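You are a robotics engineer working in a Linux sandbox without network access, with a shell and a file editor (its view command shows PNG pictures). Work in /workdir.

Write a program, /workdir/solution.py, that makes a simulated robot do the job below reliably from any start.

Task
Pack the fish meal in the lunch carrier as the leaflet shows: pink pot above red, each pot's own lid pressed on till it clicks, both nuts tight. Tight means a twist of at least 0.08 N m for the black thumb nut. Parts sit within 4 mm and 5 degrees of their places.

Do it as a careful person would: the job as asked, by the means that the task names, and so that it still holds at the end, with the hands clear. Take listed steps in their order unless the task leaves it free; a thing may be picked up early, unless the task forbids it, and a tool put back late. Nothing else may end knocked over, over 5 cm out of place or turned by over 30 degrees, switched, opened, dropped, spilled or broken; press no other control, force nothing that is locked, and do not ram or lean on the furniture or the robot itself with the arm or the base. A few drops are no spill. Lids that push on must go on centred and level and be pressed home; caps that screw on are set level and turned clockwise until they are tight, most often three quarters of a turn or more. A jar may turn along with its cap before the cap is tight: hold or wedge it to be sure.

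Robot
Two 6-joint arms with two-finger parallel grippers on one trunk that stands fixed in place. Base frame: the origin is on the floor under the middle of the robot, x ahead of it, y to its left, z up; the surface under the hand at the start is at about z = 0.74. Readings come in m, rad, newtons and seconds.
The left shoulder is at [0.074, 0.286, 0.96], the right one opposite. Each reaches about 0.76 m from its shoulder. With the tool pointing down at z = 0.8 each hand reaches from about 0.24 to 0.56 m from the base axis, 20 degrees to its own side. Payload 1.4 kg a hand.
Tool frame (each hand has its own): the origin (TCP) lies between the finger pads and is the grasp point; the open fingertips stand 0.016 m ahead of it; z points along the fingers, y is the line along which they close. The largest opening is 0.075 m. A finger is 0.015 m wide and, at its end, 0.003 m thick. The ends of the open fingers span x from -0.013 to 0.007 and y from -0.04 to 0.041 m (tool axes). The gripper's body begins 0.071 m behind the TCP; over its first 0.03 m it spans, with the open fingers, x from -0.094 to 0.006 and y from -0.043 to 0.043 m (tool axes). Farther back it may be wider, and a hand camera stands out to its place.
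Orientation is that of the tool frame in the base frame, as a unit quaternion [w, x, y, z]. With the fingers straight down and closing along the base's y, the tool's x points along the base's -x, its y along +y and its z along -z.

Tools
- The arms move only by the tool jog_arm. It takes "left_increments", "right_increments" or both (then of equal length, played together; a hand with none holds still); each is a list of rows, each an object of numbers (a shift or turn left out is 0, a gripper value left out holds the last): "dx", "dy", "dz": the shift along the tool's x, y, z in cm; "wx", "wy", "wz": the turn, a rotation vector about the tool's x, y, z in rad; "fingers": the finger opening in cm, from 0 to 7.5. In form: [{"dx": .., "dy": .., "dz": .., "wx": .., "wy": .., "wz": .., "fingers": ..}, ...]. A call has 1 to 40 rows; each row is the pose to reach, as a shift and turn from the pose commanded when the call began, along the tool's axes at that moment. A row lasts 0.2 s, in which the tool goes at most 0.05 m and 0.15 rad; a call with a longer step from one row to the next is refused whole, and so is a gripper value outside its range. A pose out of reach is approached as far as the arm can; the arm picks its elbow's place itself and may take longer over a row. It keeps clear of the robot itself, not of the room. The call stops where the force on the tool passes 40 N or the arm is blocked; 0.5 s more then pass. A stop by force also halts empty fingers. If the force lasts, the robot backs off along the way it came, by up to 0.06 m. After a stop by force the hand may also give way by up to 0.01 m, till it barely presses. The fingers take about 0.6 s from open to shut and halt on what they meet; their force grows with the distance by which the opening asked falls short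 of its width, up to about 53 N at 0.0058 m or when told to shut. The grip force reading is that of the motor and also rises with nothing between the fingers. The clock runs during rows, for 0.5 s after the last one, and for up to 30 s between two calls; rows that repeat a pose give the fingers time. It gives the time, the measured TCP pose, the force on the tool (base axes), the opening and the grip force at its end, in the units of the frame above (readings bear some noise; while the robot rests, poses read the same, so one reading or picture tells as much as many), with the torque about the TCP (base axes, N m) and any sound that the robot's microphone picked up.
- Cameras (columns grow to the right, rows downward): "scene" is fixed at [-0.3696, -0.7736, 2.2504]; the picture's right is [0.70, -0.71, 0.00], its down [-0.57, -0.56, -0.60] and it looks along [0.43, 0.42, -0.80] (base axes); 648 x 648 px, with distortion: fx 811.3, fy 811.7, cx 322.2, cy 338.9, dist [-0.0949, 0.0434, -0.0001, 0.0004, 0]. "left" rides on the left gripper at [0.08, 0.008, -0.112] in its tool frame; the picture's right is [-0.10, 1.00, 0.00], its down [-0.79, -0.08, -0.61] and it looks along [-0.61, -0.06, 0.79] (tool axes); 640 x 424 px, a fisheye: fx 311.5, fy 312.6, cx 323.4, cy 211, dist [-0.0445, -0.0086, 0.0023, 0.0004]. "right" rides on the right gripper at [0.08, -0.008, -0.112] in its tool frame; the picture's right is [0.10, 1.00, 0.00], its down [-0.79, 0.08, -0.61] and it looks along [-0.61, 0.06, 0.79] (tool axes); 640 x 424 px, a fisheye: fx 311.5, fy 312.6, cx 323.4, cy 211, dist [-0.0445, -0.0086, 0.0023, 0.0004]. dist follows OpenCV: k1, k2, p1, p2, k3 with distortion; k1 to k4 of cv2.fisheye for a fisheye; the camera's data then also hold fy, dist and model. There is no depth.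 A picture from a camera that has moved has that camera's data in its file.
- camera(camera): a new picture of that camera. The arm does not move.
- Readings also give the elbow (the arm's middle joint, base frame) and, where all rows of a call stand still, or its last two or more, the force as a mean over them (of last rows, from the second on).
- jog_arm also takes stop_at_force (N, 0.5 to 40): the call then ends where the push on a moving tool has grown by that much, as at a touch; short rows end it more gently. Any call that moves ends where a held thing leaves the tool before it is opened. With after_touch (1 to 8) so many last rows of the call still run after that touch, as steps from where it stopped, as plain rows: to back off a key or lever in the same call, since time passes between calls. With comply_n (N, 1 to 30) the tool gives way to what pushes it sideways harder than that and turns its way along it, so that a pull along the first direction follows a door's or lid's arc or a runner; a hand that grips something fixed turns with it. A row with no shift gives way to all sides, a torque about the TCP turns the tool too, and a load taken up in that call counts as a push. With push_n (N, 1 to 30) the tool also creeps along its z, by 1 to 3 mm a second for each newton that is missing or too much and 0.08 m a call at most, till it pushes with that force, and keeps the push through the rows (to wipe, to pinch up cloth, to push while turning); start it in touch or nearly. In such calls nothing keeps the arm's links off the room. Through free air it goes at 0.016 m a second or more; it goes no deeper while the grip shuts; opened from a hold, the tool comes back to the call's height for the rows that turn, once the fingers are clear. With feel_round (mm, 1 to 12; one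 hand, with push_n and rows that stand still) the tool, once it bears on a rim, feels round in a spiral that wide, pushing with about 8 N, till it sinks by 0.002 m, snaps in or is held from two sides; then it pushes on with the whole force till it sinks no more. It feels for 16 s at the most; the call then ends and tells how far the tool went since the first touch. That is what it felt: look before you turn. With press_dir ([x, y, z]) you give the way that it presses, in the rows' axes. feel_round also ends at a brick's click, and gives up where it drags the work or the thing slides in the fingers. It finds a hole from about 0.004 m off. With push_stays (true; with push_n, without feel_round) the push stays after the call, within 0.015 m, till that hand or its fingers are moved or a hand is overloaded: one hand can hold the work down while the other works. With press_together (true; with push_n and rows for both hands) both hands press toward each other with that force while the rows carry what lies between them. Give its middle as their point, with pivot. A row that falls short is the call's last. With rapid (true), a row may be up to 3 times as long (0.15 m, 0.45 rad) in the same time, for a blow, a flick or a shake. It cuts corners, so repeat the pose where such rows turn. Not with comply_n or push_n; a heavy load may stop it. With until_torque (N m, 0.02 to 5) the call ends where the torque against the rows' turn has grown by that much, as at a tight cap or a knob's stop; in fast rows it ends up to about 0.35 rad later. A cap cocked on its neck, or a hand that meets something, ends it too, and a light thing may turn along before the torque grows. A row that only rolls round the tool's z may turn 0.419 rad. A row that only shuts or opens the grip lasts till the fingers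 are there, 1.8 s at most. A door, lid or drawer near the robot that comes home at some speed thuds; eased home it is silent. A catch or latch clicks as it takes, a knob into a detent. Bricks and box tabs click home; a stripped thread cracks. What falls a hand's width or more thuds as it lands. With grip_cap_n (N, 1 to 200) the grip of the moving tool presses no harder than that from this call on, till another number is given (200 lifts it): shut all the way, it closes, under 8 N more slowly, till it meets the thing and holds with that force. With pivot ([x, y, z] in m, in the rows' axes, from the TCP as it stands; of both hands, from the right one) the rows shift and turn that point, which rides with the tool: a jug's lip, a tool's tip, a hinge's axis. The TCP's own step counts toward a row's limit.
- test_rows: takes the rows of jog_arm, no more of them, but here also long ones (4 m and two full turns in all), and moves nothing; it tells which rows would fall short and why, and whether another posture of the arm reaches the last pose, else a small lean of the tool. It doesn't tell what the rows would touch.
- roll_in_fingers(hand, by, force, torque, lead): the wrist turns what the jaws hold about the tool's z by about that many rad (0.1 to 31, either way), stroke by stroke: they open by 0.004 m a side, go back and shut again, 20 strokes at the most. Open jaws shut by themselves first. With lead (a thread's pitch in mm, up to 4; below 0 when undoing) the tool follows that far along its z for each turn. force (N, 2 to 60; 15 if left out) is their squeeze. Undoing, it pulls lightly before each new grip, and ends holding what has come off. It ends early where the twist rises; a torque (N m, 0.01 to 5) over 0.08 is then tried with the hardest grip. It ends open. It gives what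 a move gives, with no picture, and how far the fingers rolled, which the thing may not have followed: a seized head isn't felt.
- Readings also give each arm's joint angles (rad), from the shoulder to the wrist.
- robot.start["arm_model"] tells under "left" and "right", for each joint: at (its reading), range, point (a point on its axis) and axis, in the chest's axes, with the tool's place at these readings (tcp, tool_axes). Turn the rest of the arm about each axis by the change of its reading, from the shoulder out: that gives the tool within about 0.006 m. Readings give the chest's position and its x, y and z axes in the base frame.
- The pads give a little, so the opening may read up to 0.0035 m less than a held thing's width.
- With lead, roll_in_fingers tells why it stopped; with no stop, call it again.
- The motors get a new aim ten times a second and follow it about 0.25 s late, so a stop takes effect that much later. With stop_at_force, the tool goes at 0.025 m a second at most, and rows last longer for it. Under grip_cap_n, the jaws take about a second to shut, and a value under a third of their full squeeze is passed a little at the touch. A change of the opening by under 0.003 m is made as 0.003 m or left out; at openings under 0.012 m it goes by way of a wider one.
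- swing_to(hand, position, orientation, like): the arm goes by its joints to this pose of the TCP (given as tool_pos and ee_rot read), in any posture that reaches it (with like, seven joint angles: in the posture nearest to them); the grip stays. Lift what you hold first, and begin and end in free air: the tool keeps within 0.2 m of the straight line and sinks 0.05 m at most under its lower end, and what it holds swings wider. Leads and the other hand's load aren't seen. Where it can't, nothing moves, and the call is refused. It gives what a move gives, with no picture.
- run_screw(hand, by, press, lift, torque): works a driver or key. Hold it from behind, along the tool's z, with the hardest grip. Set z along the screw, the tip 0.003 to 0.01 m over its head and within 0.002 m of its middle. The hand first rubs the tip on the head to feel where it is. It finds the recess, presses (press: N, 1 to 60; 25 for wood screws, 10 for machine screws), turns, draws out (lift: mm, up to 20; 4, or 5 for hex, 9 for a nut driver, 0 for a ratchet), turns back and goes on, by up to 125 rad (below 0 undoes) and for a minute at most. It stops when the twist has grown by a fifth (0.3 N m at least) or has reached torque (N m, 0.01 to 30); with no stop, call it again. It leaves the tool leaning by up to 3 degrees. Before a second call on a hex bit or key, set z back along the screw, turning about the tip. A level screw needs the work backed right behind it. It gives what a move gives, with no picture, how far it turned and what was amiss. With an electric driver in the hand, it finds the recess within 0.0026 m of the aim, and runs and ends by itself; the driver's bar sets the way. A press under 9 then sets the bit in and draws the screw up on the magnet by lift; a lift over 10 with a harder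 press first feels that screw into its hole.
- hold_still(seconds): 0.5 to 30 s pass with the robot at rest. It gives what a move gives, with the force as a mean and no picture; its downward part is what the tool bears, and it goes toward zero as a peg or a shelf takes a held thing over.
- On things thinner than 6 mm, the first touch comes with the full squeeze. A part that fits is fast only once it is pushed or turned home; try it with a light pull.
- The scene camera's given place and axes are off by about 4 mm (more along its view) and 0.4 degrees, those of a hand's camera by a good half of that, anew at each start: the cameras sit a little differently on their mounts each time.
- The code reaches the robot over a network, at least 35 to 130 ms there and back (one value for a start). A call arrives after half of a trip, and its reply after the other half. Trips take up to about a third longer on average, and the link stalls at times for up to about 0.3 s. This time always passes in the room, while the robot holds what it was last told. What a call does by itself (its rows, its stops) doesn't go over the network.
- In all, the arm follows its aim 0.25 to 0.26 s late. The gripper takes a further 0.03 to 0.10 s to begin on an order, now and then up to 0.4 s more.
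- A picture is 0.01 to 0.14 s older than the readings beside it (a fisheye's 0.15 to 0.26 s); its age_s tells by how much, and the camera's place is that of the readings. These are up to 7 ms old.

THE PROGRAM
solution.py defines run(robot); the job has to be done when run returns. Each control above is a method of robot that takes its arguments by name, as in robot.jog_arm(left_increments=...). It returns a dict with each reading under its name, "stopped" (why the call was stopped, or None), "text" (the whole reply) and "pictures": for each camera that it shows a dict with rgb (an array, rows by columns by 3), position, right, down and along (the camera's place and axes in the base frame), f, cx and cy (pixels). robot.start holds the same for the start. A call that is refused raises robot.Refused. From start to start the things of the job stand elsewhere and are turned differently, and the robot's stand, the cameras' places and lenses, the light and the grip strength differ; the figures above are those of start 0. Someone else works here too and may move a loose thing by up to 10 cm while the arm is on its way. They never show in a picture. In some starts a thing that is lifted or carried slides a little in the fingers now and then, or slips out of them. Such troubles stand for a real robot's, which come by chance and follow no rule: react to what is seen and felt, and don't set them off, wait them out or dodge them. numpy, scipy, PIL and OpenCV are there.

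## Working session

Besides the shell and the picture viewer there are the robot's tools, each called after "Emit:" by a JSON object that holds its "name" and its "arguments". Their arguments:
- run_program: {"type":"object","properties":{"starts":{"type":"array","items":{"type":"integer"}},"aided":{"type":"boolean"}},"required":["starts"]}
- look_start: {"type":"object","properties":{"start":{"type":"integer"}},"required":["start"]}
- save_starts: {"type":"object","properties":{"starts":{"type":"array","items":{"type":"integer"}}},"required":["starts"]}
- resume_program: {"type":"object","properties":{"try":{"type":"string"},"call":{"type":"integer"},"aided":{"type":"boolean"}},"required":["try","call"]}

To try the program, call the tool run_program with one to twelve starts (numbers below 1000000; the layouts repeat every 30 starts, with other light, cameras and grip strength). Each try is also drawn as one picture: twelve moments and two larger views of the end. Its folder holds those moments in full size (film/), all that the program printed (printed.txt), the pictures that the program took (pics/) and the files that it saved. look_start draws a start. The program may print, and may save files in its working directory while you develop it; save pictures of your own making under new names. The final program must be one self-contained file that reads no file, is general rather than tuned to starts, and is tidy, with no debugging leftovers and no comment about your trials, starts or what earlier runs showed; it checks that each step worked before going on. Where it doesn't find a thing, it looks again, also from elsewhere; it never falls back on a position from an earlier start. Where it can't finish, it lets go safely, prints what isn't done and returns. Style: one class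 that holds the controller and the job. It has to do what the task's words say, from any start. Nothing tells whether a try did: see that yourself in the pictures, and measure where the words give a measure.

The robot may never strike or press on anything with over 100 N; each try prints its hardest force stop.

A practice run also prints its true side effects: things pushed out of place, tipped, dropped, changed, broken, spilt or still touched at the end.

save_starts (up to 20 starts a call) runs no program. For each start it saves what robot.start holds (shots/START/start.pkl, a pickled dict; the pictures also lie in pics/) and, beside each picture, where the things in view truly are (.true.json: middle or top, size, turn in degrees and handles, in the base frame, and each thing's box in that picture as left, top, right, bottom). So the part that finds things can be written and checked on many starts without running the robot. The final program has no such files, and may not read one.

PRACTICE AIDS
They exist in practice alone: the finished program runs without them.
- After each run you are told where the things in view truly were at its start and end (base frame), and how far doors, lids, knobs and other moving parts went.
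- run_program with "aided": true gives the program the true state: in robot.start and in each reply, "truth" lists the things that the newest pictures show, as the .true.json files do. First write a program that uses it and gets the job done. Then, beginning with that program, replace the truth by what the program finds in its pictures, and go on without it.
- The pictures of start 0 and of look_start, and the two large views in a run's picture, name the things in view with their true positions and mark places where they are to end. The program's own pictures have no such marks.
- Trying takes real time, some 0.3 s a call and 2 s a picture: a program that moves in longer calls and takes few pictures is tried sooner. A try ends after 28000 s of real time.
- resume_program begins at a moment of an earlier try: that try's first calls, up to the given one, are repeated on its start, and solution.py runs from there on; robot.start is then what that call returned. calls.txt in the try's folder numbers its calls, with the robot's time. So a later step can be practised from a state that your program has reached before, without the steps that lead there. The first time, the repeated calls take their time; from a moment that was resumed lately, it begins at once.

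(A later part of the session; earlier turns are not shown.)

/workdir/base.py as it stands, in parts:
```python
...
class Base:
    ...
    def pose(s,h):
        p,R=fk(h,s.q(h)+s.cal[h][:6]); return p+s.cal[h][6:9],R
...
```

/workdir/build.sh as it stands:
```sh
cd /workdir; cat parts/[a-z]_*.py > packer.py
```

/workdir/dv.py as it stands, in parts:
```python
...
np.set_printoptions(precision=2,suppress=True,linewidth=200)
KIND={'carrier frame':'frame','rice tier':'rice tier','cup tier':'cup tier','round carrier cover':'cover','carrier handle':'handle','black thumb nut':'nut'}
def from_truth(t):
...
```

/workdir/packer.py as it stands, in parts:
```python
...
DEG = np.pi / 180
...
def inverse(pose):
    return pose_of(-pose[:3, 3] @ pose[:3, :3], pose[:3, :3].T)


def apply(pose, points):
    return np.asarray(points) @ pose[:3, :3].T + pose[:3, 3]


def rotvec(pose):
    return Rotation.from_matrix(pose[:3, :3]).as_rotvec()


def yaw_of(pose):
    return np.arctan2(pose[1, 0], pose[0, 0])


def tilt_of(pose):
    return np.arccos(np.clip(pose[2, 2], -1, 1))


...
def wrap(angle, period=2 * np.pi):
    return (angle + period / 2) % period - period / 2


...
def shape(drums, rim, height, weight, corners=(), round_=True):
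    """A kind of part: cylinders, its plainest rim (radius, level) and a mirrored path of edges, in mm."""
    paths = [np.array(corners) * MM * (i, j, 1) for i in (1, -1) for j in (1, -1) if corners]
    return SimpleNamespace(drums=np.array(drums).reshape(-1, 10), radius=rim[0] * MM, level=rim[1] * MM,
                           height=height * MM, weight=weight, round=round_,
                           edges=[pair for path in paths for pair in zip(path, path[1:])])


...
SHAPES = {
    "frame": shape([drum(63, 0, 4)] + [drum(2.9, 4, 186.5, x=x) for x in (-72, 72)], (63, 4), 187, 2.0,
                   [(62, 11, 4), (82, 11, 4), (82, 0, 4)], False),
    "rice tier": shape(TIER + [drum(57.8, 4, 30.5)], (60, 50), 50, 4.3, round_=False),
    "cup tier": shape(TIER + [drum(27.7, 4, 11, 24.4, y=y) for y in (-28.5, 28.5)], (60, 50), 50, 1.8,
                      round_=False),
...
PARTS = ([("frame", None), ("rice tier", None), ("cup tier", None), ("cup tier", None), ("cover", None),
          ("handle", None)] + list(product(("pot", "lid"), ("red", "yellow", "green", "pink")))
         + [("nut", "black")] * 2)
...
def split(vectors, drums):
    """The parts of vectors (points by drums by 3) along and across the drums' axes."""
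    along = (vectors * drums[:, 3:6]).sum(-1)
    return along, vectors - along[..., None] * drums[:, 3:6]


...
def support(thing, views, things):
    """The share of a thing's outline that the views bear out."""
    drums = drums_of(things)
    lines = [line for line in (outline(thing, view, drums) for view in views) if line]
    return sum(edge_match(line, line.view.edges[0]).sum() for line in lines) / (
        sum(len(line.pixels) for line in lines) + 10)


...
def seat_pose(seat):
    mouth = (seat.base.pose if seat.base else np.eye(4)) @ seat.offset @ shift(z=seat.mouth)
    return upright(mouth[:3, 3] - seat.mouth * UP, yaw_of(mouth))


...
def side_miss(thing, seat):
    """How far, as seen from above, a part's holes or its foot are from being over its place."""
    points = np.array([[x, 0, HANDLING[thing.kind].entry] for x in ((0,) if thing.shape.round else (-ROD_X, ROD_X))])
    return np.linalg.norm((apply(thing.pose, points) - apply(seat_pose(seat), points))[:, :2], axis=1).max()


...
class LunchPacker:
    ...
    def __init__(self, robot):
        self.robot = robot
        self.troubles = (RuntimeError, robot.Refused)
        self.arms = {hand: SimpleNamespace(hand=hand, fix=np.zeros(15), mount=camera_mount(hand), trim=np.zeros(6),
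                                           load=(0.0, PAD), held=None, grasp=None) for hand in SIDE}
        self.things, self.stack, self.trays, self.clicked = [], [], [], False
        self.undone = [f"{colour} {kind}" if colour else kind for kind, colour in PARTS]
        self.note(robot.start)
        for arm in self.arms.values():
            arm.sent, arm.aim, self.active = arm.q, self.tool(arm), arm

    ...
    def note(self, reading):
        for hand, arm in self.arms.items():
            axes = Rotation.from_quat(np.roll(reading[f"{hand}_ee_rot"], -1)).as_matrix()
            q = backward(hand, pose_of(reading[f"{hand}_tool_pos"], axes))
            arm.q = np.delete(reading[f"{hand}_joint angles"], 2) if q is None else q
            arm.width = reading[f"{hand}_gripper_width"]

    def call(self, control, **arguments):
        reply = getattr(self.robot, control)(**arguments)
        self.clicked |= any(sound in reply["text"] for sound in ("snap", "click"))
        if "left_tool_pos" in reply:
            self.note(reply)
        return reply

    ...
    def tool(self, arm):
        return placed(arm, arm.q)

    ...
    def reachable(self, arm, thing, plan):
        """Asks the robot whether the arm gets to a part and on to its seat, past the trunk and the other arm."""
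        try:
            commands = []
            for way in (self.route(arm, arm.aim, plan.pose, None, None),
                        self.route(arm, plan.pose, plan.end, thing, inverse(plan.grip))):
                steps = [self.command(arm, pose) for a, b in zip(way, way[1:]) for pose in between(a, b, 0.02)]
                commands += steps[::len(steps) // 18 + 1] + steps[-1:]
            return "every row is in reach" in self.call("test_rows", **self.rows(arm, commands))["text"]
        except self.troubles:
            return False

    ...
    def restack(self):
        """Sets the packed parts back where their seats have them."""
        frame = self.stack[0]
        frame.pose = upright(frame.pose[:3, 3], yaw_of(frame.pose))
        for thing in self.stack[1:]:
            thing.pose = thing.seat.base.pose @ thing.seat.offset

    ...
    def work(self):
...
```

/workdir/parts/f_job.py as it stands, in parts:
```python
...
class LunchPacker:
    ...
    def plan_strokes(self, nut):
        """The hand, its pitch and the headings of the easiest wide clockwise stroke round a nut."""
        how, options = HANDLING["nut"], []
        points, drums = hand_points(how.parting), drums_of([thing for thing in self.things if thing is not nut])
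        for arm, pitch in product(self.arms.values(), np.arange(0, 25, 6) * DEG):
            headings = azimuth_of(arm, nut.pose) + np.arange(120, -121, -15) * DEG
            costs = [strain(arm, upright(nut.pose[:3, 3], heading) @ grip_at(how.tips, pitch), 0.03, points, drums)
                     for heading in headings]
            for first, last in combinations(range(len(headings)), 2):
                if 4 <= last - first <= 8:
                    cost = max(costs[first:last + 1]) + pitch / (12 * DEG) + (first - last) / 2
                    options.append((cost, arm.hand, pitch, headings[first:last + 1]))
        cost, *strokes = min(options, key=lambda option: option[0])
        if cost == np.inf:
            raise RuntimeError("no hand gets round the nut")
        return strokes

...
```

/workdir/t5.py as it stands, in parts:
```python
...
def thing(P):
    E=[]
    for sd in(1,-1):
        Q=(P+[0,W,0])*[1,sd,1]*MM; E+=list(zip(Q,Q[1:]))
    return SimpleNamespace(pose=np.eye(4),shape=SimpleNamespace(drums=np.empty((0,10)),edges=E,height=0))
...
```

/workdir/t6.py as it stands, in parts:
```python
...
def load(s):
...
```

```bash
cd /workdir && sed -i 's|+ (first - last) / 2$|+ 0.8 * (first - last)|' parts/f_job.py && sh build.sh && python mock.py 0 9 11 | grep -v nut; cat base.py | head -80; ls runs/018_start0 runs/017* | head -40; head -20 runs/018_start0/calls.txt
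```

```text
start 0
  strokes [0.29 0.05] left 18 [-17. -77.] room 10 slack 0.51
  strokes [ 0.39 -0.05] left 24 [-17. -77.] room 9 slack 0.42
The lunch carrier is packed.
  calls 1341 sim 1917 looks 202 cpu 14
start 9
  strokes [0.29 0.12] left 24 [ -8. -83.] room 9 slack 0.54
  strokes [0.39 0.02] left 18 [-11. -86.] room 9 slack 0.32
The lunch carrier is packed.
  calls 1321 sim 1877 looks 200 cpu 15
start 11
  strokes [ 0.39 -0.11] right 6 [ 15. -75.] room 4 slack 0.15
  strokes [ 0.29 -0.01] left 24 [ -8. -83.] room 9 slack 0.51
The lunch carrier is packed.
  calls 1229 sim 1804 looks 191 cpu 14
"""Experiment harness with fixed calibration (dev only)."""
import sys,time,pickle
sys.path.insert(0,'/workdir')
from vis import *
np.set_printoptions(precision=4,suppress=True,linewidth=200)
class Base:
    def __init__(s,robot,cal=None):
        s.robot=robot; s.r=robot.start; s.log=[]; s.cal=cal or {h:np.zeros(15) for h in SG}
        s.cmd={h:s.read(h) for h in SG}; s.t0=time.time()
    def read(s,h): return np.array(s.r[h+'_tool_pos']),q2R(s.r[h+'_ee_rot'])
    def q(s,h): return ik(h,*s.read(h))
    def pose(s,h):
        p,R=fk(h,s.q(h)+s.cal[h][:6]); return p+s.cal[h][6:9],R
    def toq(s,h,p,R):
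        q=ik(h,np.array(p)-s.cal[h][6:9],R)
        if q is None: raise RuntimeError(f'no reach {h} {p}')
        return q-s.cal[h][:6]
    def call(s,name,**k):
        r=getattr(s.robot,name)(**k); s.log.append((name,k,{a:b for a,b in r.items() if a!='pictures'}))
        if 't' in r: s.r=r
        extra=[l for l in r['text'].split('\n') if not l.startswith(('t:','left_','right_','chest','left joints','right joints','taken'))]
        if r['stopped'] or extra: print(' *',len(s.log),name,r['stopped'],extra)
        return r
    def swing(s,h,p,R):
        s.cmd[h]=fk(h,s.toq(h,p,R)); return s.call('swing_to',hand=h,position=s.cmd[h][0].tolist(),orientation=R2q(s.cmd[h][1]))
    def rows(s,h,poses,fingers=None,**k):
        p0,R0=s.cmd[h]; rows=[]
        for p,R in poses:
            d=(p-p0)@R0*100; w=Rot.from_matrix(R0.T@R).as_rotvec(); row=dict(zip(('dx','dy','dz','wx','wy','wz'),map(float,(*d,*w))))
            if fingers is not None: row['fingers']=fingers*100
            rows.append(row)
        r=s.call('jog_arm',**{h+'_increments':rows},**k); s.cmd[h]=s.read(h) if r['stopped'] else poses[-1]; return r
    def move(s,h,p,R=None,step=0.03,hold=0,**k):
        p0,R0=fk(h,ik(h,*s.cmd[h])+s.cal[h][:6]); p0=p0+s.cal[h][6:9]; R=R0 if R is None else R; p=np.array(p,float)
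        w=Rot.from_matrix(R@R0.T).as_rotvec(); n=int(max(np.linalg.norm(p-p0)/step,np.linalg.norm(w)/0.12))+1
        P=[fk(h,s.toq(h,p0+(p-p0)*t,rv(w*t)@R0)) for t in np.arange(1,n+1)/n]; P+=[P[-1]]*hold
        for i in range(0,len(P),40):
            r=s.rows(h,P[i:i+40],**k)
            if r['stopped']: break
        return r
    def grip(s,h,w,**k): return s.rows(h,[s.cmd[h]]*2,fingers=w,**k)
    def pic(s,h):
        r=s.call('camera',camera=h); s.log[-1][2]['pic']={k:v for k,v in r['pictures'][h].items()}; return r
    def show(s,h,tag=''):
        p,R=s.pose(h); print(tag,'t',s.r['t'],'p',p,'F',s.r[h+'_ft_force'],'T',s.r[h+'_ft_torque'],'w',s.r[h+'_gripper_width'],s.r[h+'_grasp_force'])
    def save(s): pickle.dump(s.log,open('log.pkl','wb')); print('real',time.time()-s.t0)
def cal12():
    r=np.radians
    return {'left':np.r_[r([-0.48,0.24,0.38,3.52,-2.29,2.19]),np.array([16.35+2.5,2.3+2,-4.09])/1e3,np.array([-1.02,-0.56,-2.65])/1e3,r([-0.08,-0.35,0])],
            'right':np.r_[r([0.15,0.33,0.2,1.88,0.8,1.81]),np.array([6.8+2.5,-0.55,-3.58])/1e3,np.array([-1.55,1.03,0.26])/1e3,r([0,-0.09,0])]}
MOUNT={h:(np.array([.0795,.0078*SG[h],-.1114]),Rot.from_euler('ZYX',[90+5.6*SG[h],0,-37.73],degrees=True).as_matrix()) for h in SG}
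def logpics(run,cal):
    L=pickle.load(open(f'runs/{run}/log.pkl','rb')); out=[]; r=None
    for n,k,rep in L:
        if 't' in rep: r=rep
        if n=='camera' and r is not None:
            c=Cam(rep['pic']); h=k['camera']; c.h=h; c.r=r; c.truth=rep.get('truth',[]); c.tool={}
            for g in SG:
                p,R=fk(g,ik(g,np.array(r[g+'_tool_pos']),q2R(r[g+'_ee_rot']))+cal[g][:6]); c.tool[g]=(p+cal[g][6:9],R)
            if h!='scene':
                R=c.R@MOUNT[h][1].T; p,R=fk(h,ik(h,c.p-R@MOUNT[h][0],R)+cal[h][:6]); p=p+cal[h][6:9]; c.tool[h]=(p,R)
                c.p=p+R@(MOUNT[h][0]+cal[h][9:12]); c.R=R@rv(cal[h][12:15])@MOUNT[h][1]
            out.append(c)
    return out
def rect(c,o,ex,ey,xr,yr,s=3000,grid=0.02,gam=1):
    X,Y=np.meshgrid(np.arange(xr[0],xr[1],1/s),np.arange(yr[0],yr[1],1/s)); uv=c.proj(np.array(o)+X[...,None]*ex+Y[...,None]*ey).astype(np.float32)
    im=cv2.remap(c.rgb[...,::-1].copy(),uv[...,0],uv[...,1],cv2.INTER_CUBIC); im=(255*(im/255)**gam).astype(np.uint8)
    if grid:
        for x in np.arange(np.ceil(xr[0]/grid),xr[1]/grid)*grid:
            u=int(round((x-xr[0])*s)); im[::4,u:u+1]=(0,255,255); cv2.putText(im,'%d'%round(x*1e3),(u+1,im.shape[0]-3),0,0.35,(0,255,255))
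        for y in np.arange(np.ceil(yr[0]/grid),yr[1]/grid)*grid:
            u=int(round((y-yr[0])*s)); im[u:u+1,::4]=(0,255,255); cv2.putText(im,'%d'%round(y*1e3),(1,u-2),0,0.35,(0,255,255))
    return im
runs/017_start12:
calls.txt
film
film.png
log.pkl
pics
printed.txt
solution.py
state.pkl

runs/018_start0:
calls.txt
film
film.png
log.pkl
pics
printed.txt
solution.py
1 0.8 s swing_to
2 3.3 s jog_arm
3 4.1 s swing_to
4 5.8 s jog_arm
5 7.2 s jog_arm
6 7.4 s camera
7 10.7 s jog_arm
8 10.8 s camera
9 12.8 s jog_arm
10 13.0 s camera
11 15.7 s jog_arm
12 15.8 s camera
13 17.9 s jog_arm
14 18.1 s camera
15 21.5 s jog_arm
16 21.8 s camera
17 24.7 s jog_arm
18 24.8 s camera
19 27.3 s jog_arm
20 27.4 s camera
```

```bash
cd /workdir && cat > devrun.py <<'E'
"""dev wrapper: logs, checkpoints, resume"""
import sys,os,time,pickle,shutil,resource,traceback
import packer as P
from packer import *
cv2.setNumThreads(1)
np.set_printoptions(precision=1,suppress=True,linewidth=200)
KIND={'carrier frame':'frame','rice tier':'rice tier','cup tier':'cup tier','round carrier cover':'cover','carrier handle':'handle','black thumb nut':'black nut'}
class Halt(Exception): pass
class Dev(LunchPacker):
    SKIP=('robot','troubles','f','log','shots','replay','stop_at','t0')
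    def __init__(s,robot,stop_at=None,resume=None):
        super().__init__(robot); shutil.copy(P.__file__,'packer_used.py')
        s.f=open('live.txt','w'); s.log=open('log.pkl','wb'); s.n=0; s.t=0; s.npic=0; s.results=[]; s.replay=0; s.stop_at=stop_at; s.t0=time.time(); s.truth={}; s.shots=[]; s.last={}
        P.print=s.say
        if resume:
            s.__dict__.update(resume); s.replay=len(s.results); s.npic=0; s.undone=[f"{c} {k}" if c else k for k,c in PARTS]; s.note(robot.start)
            for t in s.things: t.shape=SHAPES[t.kind]
        s.k=0
    def say(s,*a):
        m=f'[{s.n} {s.t:.0f}s] '+' '.join(map(str,a)); s.f.write(m+'\n'); s.f.flush()
        if not m.split('] ',1)[1].startswith(' '): print(m)
    def state(s): return pickle.dumps({k:v for k,v in s.__dict__.items() if k not in s.SKIP})
    def rec(s,kind,**k): pickle.dump(dict(kind=kind,n=s.n,t=s.t,**k),s.log); s.log.flush()
    def call(s,control,**k):
        if os.path.exists('/workdir/tmp/stop') or os.path.exists('stop'): raise Halt
        try: r=super().call(control,**k)
        except s.robot.Refused as e:
            s.say('REFUSED',control,e); raise
        s.n+=1; s.t=r.get('t',s.t)
        if 'left_tool_pos' in r: s.last={a:b for a,b in r.items() if a not in('pictures','truth','text')}
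        extra=[l for l in r['text'].split('\n') if l and not l.startswith(('t:','left_','right_','chest','left joints','right joints','taken'))]
        if control=='camera': s.truth=r.get('truth',[]); s.npic+=1; extra=[]
        if (r.get('stopped') or extra) and not(control=='test_rows' and 'every row is' in r['text']): s.say(' *',control,r.get('stopped'),str(extra)[:260])
        s.rec('call',control=control,args={a:(b if not a.endswith('increments') else (len(b),b[-1])) for a,b in k.items()},reply=s.last,extra=extra,
              arms={h:(a.q,a.sent,a.aim,a.trim,a.load[0],a.width) for h,a in s.arms.items()})
        return r
    def shoot(s,arm):
        r=super().shoot(arm); s.shots.append((arm.hand,s.npic,{k:v for k,v in r[0].items() if k!='rgb'},r[1],r[2],s.truth)); s.rec('shot',shot=s.shots[-1]); return r
    def true(s,thing,T):
        c=[t for t in T if KIND.get(t['name'],t['name'])==thing.name]
        return min(c,key=lambda t:np.linalg.norm(np.array(t['centre'])-thing.pose[:3,3])) if c else None
    def look(s,arm,target=None):
        st=s.state(); s.shots=[]; t0=time.time(); ti=target and s.things.index(target)
        if target and target.seat: s.restack()
        b=target and target.pose.copy(); g=arm.held and arm.grasp.copy()
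        r=super().look(arm,target); m=f'  look {arm.hand[0]} #{s.shots[0][1]} {target.name if target else "-"} sup {r:.2f}'
        if target: m+=f' moved {(target.pose-b)[:3,3]*1e3} {wrap(yaw_of(target.pose)-yaw_of(b))/DEG:.1f} z {target.pose[2,3]*1e3:.1f} tilt {tilt_of(target.pose)/DEG:.1f}'
        if arm.held:
            m+=f' | held {support(arm.held,s.lastviews,s.things):.2f} {(arm.grasp-g)[:3,3]*1e3} {rotvec(arm.grasp@inverse(g))/DEG} tilt {tilt_of(arm.held.pose)/DEG:.1f}'
            if s.seat: m+=f' miss {(arm.held.pose-seat_pose(s.seat))[:3,3]*1e3} side {side_miss(arm.held,s.seat)*1e3:.1f}'
        T=[t for sh in s.shots for t in sh[5]]
        if T and target:
            a=s.true(target,T); h=arm.held and s.true(arm.held,T); mid=lambda t:apply(t.pose,[0,0,t.shape.height/2])
            if a: m+=f' || T {(mid(target)-a["centre"])*1e3} tilt {a["tilt"]}'
            if a and h: m+=f' rel {(mid(arm.held)-h["centre"]-mid(target)+a["centre"])*1e3} htilt {h["tilt"]}'
        s.say(m,f'({time.time()-t0:.0f}s)'); s.rec('look',state=st,hand=arm.hand,target=ti,shots=s.shots,after=s.state(),support=r); s.lastviews=None; return r
    seat=None; lastviews=None; SKIP=SKIP+('lastviews',)
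    def view(s,arm,shot=None):
        v=super().view(arm,shot)
        if shot is None: s.lastviews=(s.lastviews or [])+[v]
        return v
    def insert(s,arm,seat):
        s.seat=seat
        try: super().insert(arm,seat)
        finally: s.seat=None
    def plan(s,arm,thing,seats,obs):
        p=super().plan(arm,thing,seats,obs); hd=lambda T:np.arctan2(-T[0,1],T[1,1])/DEG
        s.say(' plan',thing.name,arm.hand,np.round(thing.pose[:2,3]*1e3),'' if seats[0].base else 'FETCH',p and 'cost %.1f pitch %.0f hd %.0f -> %.0f'%(p.cost,np.arcsin(p.pose[2,0])/-DEG,hd(p.pose),hd(p.end))); return p
    def home_in(s,arm,pose,*a):
        n=s.n; r=super().home_in(arm,pose,*a); s.say(f'  home {s.n-n} calls {(s.tool(arm)-pose)[:3,3]*1e3} {rotvec(s.tool(arm)@inverse(pose))/DEG} trim {arm.trim*1e3}'); return r
    def steer(s,arm,goal,step):
        n=s.n; r=super().steer(arm,goal,step); s.say(f'  steer {s.n-n} calls {r} {(s.tool(arm)-goal)[:3,3]*1e3} {rotvec(s.tool(arm)@inverse(goal))/DEG} F {np.array(s.last[arm.hand+"_ft_force"])}'); return r
    def set_fingers(s,arm,o,squeeze=200):
        super().set_fingers(arm,o,squeeze)
        if o==0: s.say(f'  grip {arm.width*1e3:.1f} force {s.last[arm.hand+"_grasp_force"]}')
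    def persist(s,step,*a):
        s.k+=1
        if s.k<=s.replay: return s.results[s.k-1]
        name=step.__name__+' '+' '.join(str(getattr(x,'name',x)) for x in a[:2] if x)
        s.say(f'STEP {s.k} {name} real {time.time()-s.t0:.0f}'); s.rec('step',k=s.k,state=s.state(),name=name)
        if s.stop_at and s.k>=s.stop_at: raise Halt
        r=super().persist(step,*a); s.results.append(r)
        if s.k==1: s.say(' fix',{h:np.r_[x.fix[:6]/DEG,x.fix[6:9]*1e3] for h,x in s.arms.items()},'things',len(s.things))
        return r
def main(robot,cls=Dev,**k):
    d=cls(robot,**k)
    try: d.work()
    except Halt: d.say('HALT')
    except Exception: d.say('CRASH',traceback.format_exc())
    d.rec('step',k=99,state=d.state(),name='end')
    d.say(f'real {time.time()-d.t0:.0f} cpu {time.process_time():.0f} mem {resource.getrusage(0).ru_maxrss//1024}')
def records(run):
    f=open(f'/workdir/runs/{run}/log.pkl','rb')
    while True:
        try: yield pickle.load(f)
        except Exception: return
def checkpoint(run,k):
    r=[r for r in records(run) if r['kind']=='step' and r['k']==k][0]; return pickle.loads(r['state'])
E
cat > solution.py <<'E'
import sys
sys.path.insert(0,'/workdir')
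import devrun
def run(robot): devrun.main(robot,stop_at=9)
E
rm -f tmp/stop
```

```text
(no output)
```

Emit:
{"name": "run_program", "arguments": {"starts": [0,3,9,12], "aided": true}}

```text
start 0: the program ran to its end; ended at 1115 s after 874 calls; force stops 0; side effects: none; picture: runs/019_start0/film.png
truly, at the start (base frame, m): carrier frame middle [0.461, 0.009, 0.833], turned -172.0 degrees; rice tier middle [0.511, 0.416, 0.769], turned -47.0 degrees; cup tier middle [0.507, 0.274, 0.769], turned -47.0 degrees; cup tier middle [0.351, 0.421, 0.769], turned -47.0 degrees; red dip pot middle [0.55, -0.298, 0.76], turned -89.0 degrees; yellow dip pot middle [0.547, -0.165, 0.76], turned -89.0 degrees; pink dip pot middle [0.494, -0.377, 0.76], turned -122.0 degrees; green dip pot middle [0.504, -0.233, 0.76], turned -89.0 degrees; round carrier cover middle [0.347, 0.279, 0.754], turned -92.0 degrees; carrier handle middle [0.319, -0.231, 0.765], turned -89.0 degrees; red dip lid middle [0.409, -0.235, 0.749], turned -89.0 degrees; yellow dip lid middle [0.412, -0.368, 0.749], turned -89.0 degrees; pink dip lid middle [0.452, -0.167, 0.749], turned -89.0 degrees; green dip lid middle [0.455, -0.3, 0.749], turned -89.0 degrees; black thumb nut middle [0.335, -0.375, 0.751], turned 131.0 degrees; black thumb nut middle [0.368, -0.295, 0.751], turned -72.0 degrees
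truly, at the end (base frame, m): carrier frame middle [0.339, 0.003, 0.833], turned 135.0 degrees; rice tier middle [0.339, 0.004, 0.773], turned -45.0 degrees; cup tier middle [0.507, 0.274, 0.769], turned -47.0 degrees; cup tier middle [0.338, 0.004, 0.819], turned -46.0 degrees; red dip pot middle [0.317, -0.016, 0.814], turned -125.0 degrees; yellow dip pot middle [0.358, 0.023, 0.814], turned -86.0 degrees; pink dip pot middle [0.494, -0.377, 0.76], turned -122.0 degrees; green dip pot middle [0.504, -0.233, 0.76], turned -89.0 degrees; round carrier cover middle [0.347, 0.279, 0.754], turned -92.0 degrees; carrier handle middle [0.319, -0.231, 0.765], turned -89.0 degrees; red dip lid middle [0.408, -0.234, 0.749], turned -90.0 degrees; yellow dip lid middle [0.412, -0.368, 0.749], turned -89.0 degrees; pink dip lid middle [0.452, -0.167, 0.749], turned -89.0 degrees; green dip lid middle [0.455, -0.3, 0.749], turned -89.0 degrees; black thumb nut middle [0.335, -0.375, 0.751], turned 131.0 degrees; black thumb nut middle [0.368, -0.295, 0.751], turned -72.0 degrees
[0 0s] STEP 1 explore  real 0
[42 79s] STEP 2 stand_frame  real 224
[92 160s] STEP 3 fit_part rice tier real 317
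[198 257s] STEP 4 fit_part cup tier real 502
[269 325s] STEP 5 fit_part pot yellow real 633
[275 339s] Trying again: the yellow pot is not where it was
[361 441s] STEP 6 fit_part pot red real 815
[423 504s] STEP 7 fit_part lid red real 930
[454 537s] Trying again: the red pot is not where it was
[515 625s] Trying again: the red pot is not where it was
[577 712s] Trying again: the red pot is not where it was
[640 801s] Trying again: the red pot is not where it was
[714 898s] Trying again: the red pot is not where it was
[781 990s] Trying again: the red pot is not where it was
[856 1090s] Trying again: the red pot is not where it was
[872 1108s] Stopped: a step keeps going wrong
[874 1115s] Not done: cup tier, cover, handle, green pot, pink pot, red lid, yellow lid, green lid, pink lid, black nut, black nut
[874 1115s] real 1856 cpu 142 mem 340

start 3: the program ran to its end; ended at 1344 s after 1183 calls; force stops 0; side effects: none; picture: runs/019_start3/film.png
truly, at the start (base frame, m): carrier frame middle [0.575, 0.02, 0.833], turned -96.0 degrees; rice tier middle [0.557, 0.372, 0.769], turned -42.0 degrees; cup tier middle [0.564, 0.23, 0.769], turned -42.0 degrees; cup tier middle [0.397, 0.364, 0.769], turned -42.0 degrees; red dip pot middle [0.6, -0.37, 0.76], turned -88.0 degrees; yellow dip pot middle [0.596, -0.237, 0.76], turned -88.0 degrees; pink dip pot middle [0.592, -0.445, 0.76], turned -114.0 degrees; green dip pot middle [0.553, -0.305, 0.76], turned -88.0 degrees; round carrier cover middle [0.405, 0.222, 0.754], turned -87.0 degrees; carrier handle middle [0.368, -0.304, 0.765], turned -88.0 degrees; red dip lid middle [0.423, -0.296, 0.749], turned 2.0 degrees; yellow dip lid middle [0.462, -0.44, 0.749], turned -88.0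 degrees; pink dip lid middle [0.501, -0.24, 0.749], turned -88.0 degrees; green dip lid middle [0.505, -0.373, 0.749], turned -88.0 degrees; black thumb nut middle [0.404, -0.443, 0.751], turned -88.0 degrees; black thumb nut middle [0.352, -0.444, 0.751], turned -88.0 degrees
truly, at the end (base frame, m): carrier frame middle [0.346, -0.004, 0.833], turned -47.0 degrees; rice tier middle [0.346, -0.003, 0.773], turned -47.0 degrees; cup tier middle [0.564, 0.23, 0.769], turned -42.0 degrees; cup tier middle [0.346, -0.004, 0.819], turned -47.0 degrees; red dip pot middle [0.324, -0.024, 0.814], turned 75.0 degrees; yellow dip pot middle [0.367, 0.016, 0.814], turned -65.0 degrees; pink dip pot middle [0.592, -0.445, 0.76], turned -114.0 degrees; green dip pot middle [0.553, -0.305, 0.76], turned -88.0 degrees; round carrier cover middle [0.405, 0.222, 0.754], turned -87.0 degrees; carrier handle middle [0.368, -0.304, 0.765], turned -88.0 degrees; red dip lid middle [0.426, -0.298, 0.749], turned 3.0 degrees; yellow dip lid middle [0.462, -0.44, 0.749], turned -88.0 degrees; pink dip lid middle [0.501, -0.24, 0.749], turned -88.0 degrees; green dip lid middle [0.505, -0.373, 0.749], turned -88.0 degrees; black thumb nut middle [0.404, -0.443, 0.751], turned -88.0 degrees; black thumb nut middle [0.352, -0.444, 0.751], turned -88.0 degrees
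[0 0s] STEP 1 explore  real 0
[42 80s] STEP 2 stand_frame  real 225
[84 152s] STEP 3 fit_part rice tier real 311
[265 302s] Trying again: the rice tier does not go in
[516 506s] STEP 4 fit_part cup tier real 1027
[610 593s] STEP 5 fit_part pot yellow real 1185
[669 656s] STEP 6 fit_part pot red real 1280
[747 735s] STEP 7 fit_part lid red real 1414
[784 775s] Trying again: the red pot is not where it was
[850 868s] Trying again: the red pot is not where it was
[910 956s] Trying again: the red pot is not where it was
[972 1045s] Trying again: the red pot is not where it was
[1037 1137s] Trying again: the red pot is not where it was
[1104 1228s] Trying again: the red pot is not where it was
[1165 1319s] Trying again: the red pot is not where it was
[1181 1338s] Stopped: a step keeps going wrong
[1183 1344s] Not done: cup tier, cover, handle, green pot, pink pot, red lid, yellow lid, green lid, pink lid, black nut, black nut
[1183 1344s] real 2258 cpu 171 mem 331

start 9: the program ran to its end; ended at 1571 s after 1556 calls; force stops 0; side effects: none; picture: runs/019_start9/film.png
truly, at the start (base frame, m): carrier frame middle [0.482, 0.088, 0.833], turned 94.0 degrees; rice tier middle [0.463, 0.453, 0.769], turned -44.0 degrees; cup tier middle [0.467, 0.311, 0.769], turned -44.0 degrees; cup tier middle [0.304, 0.449, 0.769], turned -44.0 degrees; red dip pot middle [0.53, -0.249, 0.76], turned -162.0 degrees; yellow dip pot middle [0.507, -0.07, 0.76], turned -90.0 degrees; pink dip pot middle [0.462, -0.27, 0.76], turned -90.0 degrees; green dip pot middle [0.462, -0.137, 0.76], turned -90.0 degrees; round carrier cover middle [0.307, 0.307, 0.754], turned -89.0 degrees; carrier handle middle [0.277, -0.13, 0.765], turned -90.0 degrees;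 red dip lid middle [0.367, -0.137, 0.749], turned -90.0 degrees; yellow dip lid middle [0.299, -0.272, 0.749], turned 88.0 degrees; pink dip lid middle [0.412, -0.07, 0.749], turned -90.0 degrees; green dip lid middle [0.412, -0.203, 0.749], turned -90.0 degrees; black thumb nut middle [0.209, -0.152, 0.747], turned 110.0 degrees; black thumb nut middle [0.543, -0.144, 0.751], turned 105.0 degrees
truly, at the end (base frame, m): carrier frame middle [0.333, 0.062, 0.833], turned 137.0 degrees; rice tier middle [0.334, 0.063, 0.773], turned -43.0 degrees; cup tier middle [0.467, 0.311, 0.769], turned -44.0 degrees; cup tier middle [0.334, 0.062, 0.819], turned -43.0 degrees; red dip pot middle [0.313, 0.04, 0.814], turned -105.0 degrees; yellow dip pot middle [0.354, 0.083, 0.814], turned -75.0 degrees; pink dip pot middle [0.462, -0.269, 0.76], turned -90.0 degrees; green dip pot middle [0.462, -0.136, 0.76], turned -90.0 degrees; round carrier cover middle [0.307, 0.307, 0.754], turned -89.0 degrees; carrier handle middle [0.277, -0.13, 0.765], turned -90.0 degrees; red dip lid middle [0.368, -0.135, 0.749], turned -95.0 degrees; yellow dip lid middle [0.299, -0.272, 0.749], turned 88.0 degrees; pink dip lid middle [0.412, -0.07, 0.749], turned -90.0 degrees; green dip lid middle [0.412, -0.203, 0.749], turned -90.0 degrees; black thumb nut middle [0.209, -0.152, 0.747], turned 110.0 degrees; black thumb nut middle [0.543, -0.144, 0.751], turned 105.0 degrees
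[0 0s] STEP 1 explore  real 0
[42 77s] STEP 2 stand_frame  real 221
[87 148s] STEP 3 fit_part rice tier real 304
[284 297s] Trying again: the rice tier does not go in
[537 488s] Trying again: the rice tier does not go in
[791 679s] Trying again: the rice tier does not go in
[906 778s] STEP 4 fit_part cup tier real 1583
[983 846s] STEP 5 fit_part pot yellow real 1709
[1006 874s] Trying again: stopped in row 5 (right hand): the held thing left the tool; the commanded pose is now the measured one
[1083 965s] STEP 6 fit_part pot red real 1872
[1138 1019s] STEP 7 fit_part lid red real 1964
[1165 1046s] Trying again: the red pot is not where it was
[1229 1132s] Trying again: the red pot is not where it was
[1289 1214s] Trying again: the red pot is not where it was
[1350 1295s] Trying again: the red pot is not where it was
[1414 1380s] Trying again: the red pot is not where it was
[1476 1464s] Trying again: the red pot is not where it was
[1537 1547s] Trying again: the red pot is not where it was
[1554 1564s] Stopped: a step keeps going wrong
[1556 1571s] Not done: cup tier, cover, handle, green pot, pink pot, red lid, yellow lid, green lid, pink lid, black nut, black nut
[1556 1571s] real 2694 cpu 205 mem 346

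start 12: the program ran to its end; ended at 921 s after 801 calls; force stops 0; side effects: none; picture: runs/019_start12/film.png
truly, at the start (base frame, m): carrier frame middle [0.463, -0.008, 0.833], turned 177.0 degrees; rice tier middle [0.472, 0.404, 0.769], turned -49.0 degrees; cup tier middle [0.462, 0.263, 0.769], turned -49.0 degrees; cup tier middle [0.313, 0.416, 0.769], turned -49.0 degrees; red dip pot middle [0.507, -0.303, 0.76], turned -90.0 degrees; yellow dip pot middle [0.606, -0.275, 0.756], turned -162.0 degrees; pink dip pot middle [0.462, -0.37, 0.76], turned -90.0 degrees; green dip pot middle [0.462, -0.237, 0.76], turned -90.0 degrees; round carrier cover middle [0.303, 0.274, 0.754], turned -94.0 degrees; carrier handle middle [0.277, -0.23, 0.765], turned -90.0 degrees; red dip lid middle [0.367, -0.237, 0.749], turned -90.0 degrees; yellow dip lid middle [0.367, -0.37, 0.749], turned -90.0 degrees; pink dip lid middle [0.412, -0.17, 0.749], turned -90.0 degrees; green dip lid middle [0.412, -0.303, 0.749], turned -90.0 degrees; black thumb nut middle [0.196, -0.247, 0.747], turned -157.0 degrees; black thumb nut middle [0.257, -0.37, 0.751], turned -90.0 degrees
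truly, at the end (base frame, m): carrier frame middle [0.353, 0.0, 0.833], turned 131.0 degrees; rice tier middle [0.353, -0.001, 0.773], turned -49.0 degrees; cup tier middle [0.462, 0.263, 0.769], turned -49.0 degrees; cup tier middle [0.352, -0.001, 0.819], turned -49.0 degrees; red dip pot middle [0.33, -0.02, 0.814], turned -29.0 degrees; yellow dip pot middle [0.373, 0.018, 0.814], turned -121.0 degrees; pink dip pot middle [0.462, -0.369, 0.76], turned -90.0 degrees; green dip pot middle [0.462, -0.236, 0.76], turned -90.0 degrees; round carrier cover middle [0.303, 0.274, 0.754], turned -94.0 degrees; carrier handle middle [0.277, -0.23, 0.765], turned -90.0 degrees; red dip lid middle [0.367, -0.233, 0.749], turned -90.0 degrees; yellow dip lid middle [0.367, -0.369, 0.749], turned -90.0 degrees; pink dip lid middle [0.412, -0.17, 0.749], turned -90.0 degrees; green dip lid middle [0.412, -0.303, 0.749], turned -90.0 degrees; black thumb nut middle [0.196, -0.247, 0.747], turned -157.0 degrees; black thumb nut middle [0.257, -0.37, 0.751], turned -90.0 degrees
[0 0s] STEP 1 explore  real 0
[42 74s] STEP 2 stand_frame  real 214
[89 147s] STEP 3 fit_part rice tier real 306
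[173 218s] STEP 4 fit_part cup tier real 443
[252 283s] STEP 5 fit_part pot yellow real 585
[314 341s] STEP 6 fit_part pot red real 683
[385 404s] STEP 7 fit_part lid red real 803
[413 431s] Trying again: the red pot is not where it was
[474 507s] Trying again: the red pot is not where it was
[536 586s] Trying again: the red pot is not where it was
[600 666s] Trying again: the red pot is not where it was
[659 743s] Trying again: the red pot is not where it was
[721 821s] Trying again: the red pot is not where it was
[783 900s] Trying again: the red pot is not where it was
[799 915s] Stopped: a step keeps going wrong
[801 921s] Not done: cup tier, cover, handle, green pot, pink pot, red lid, yellow lid, green lid, pink lid, black nut, black nut
[801 921s] real 1617 cpu 136 mem 331
```

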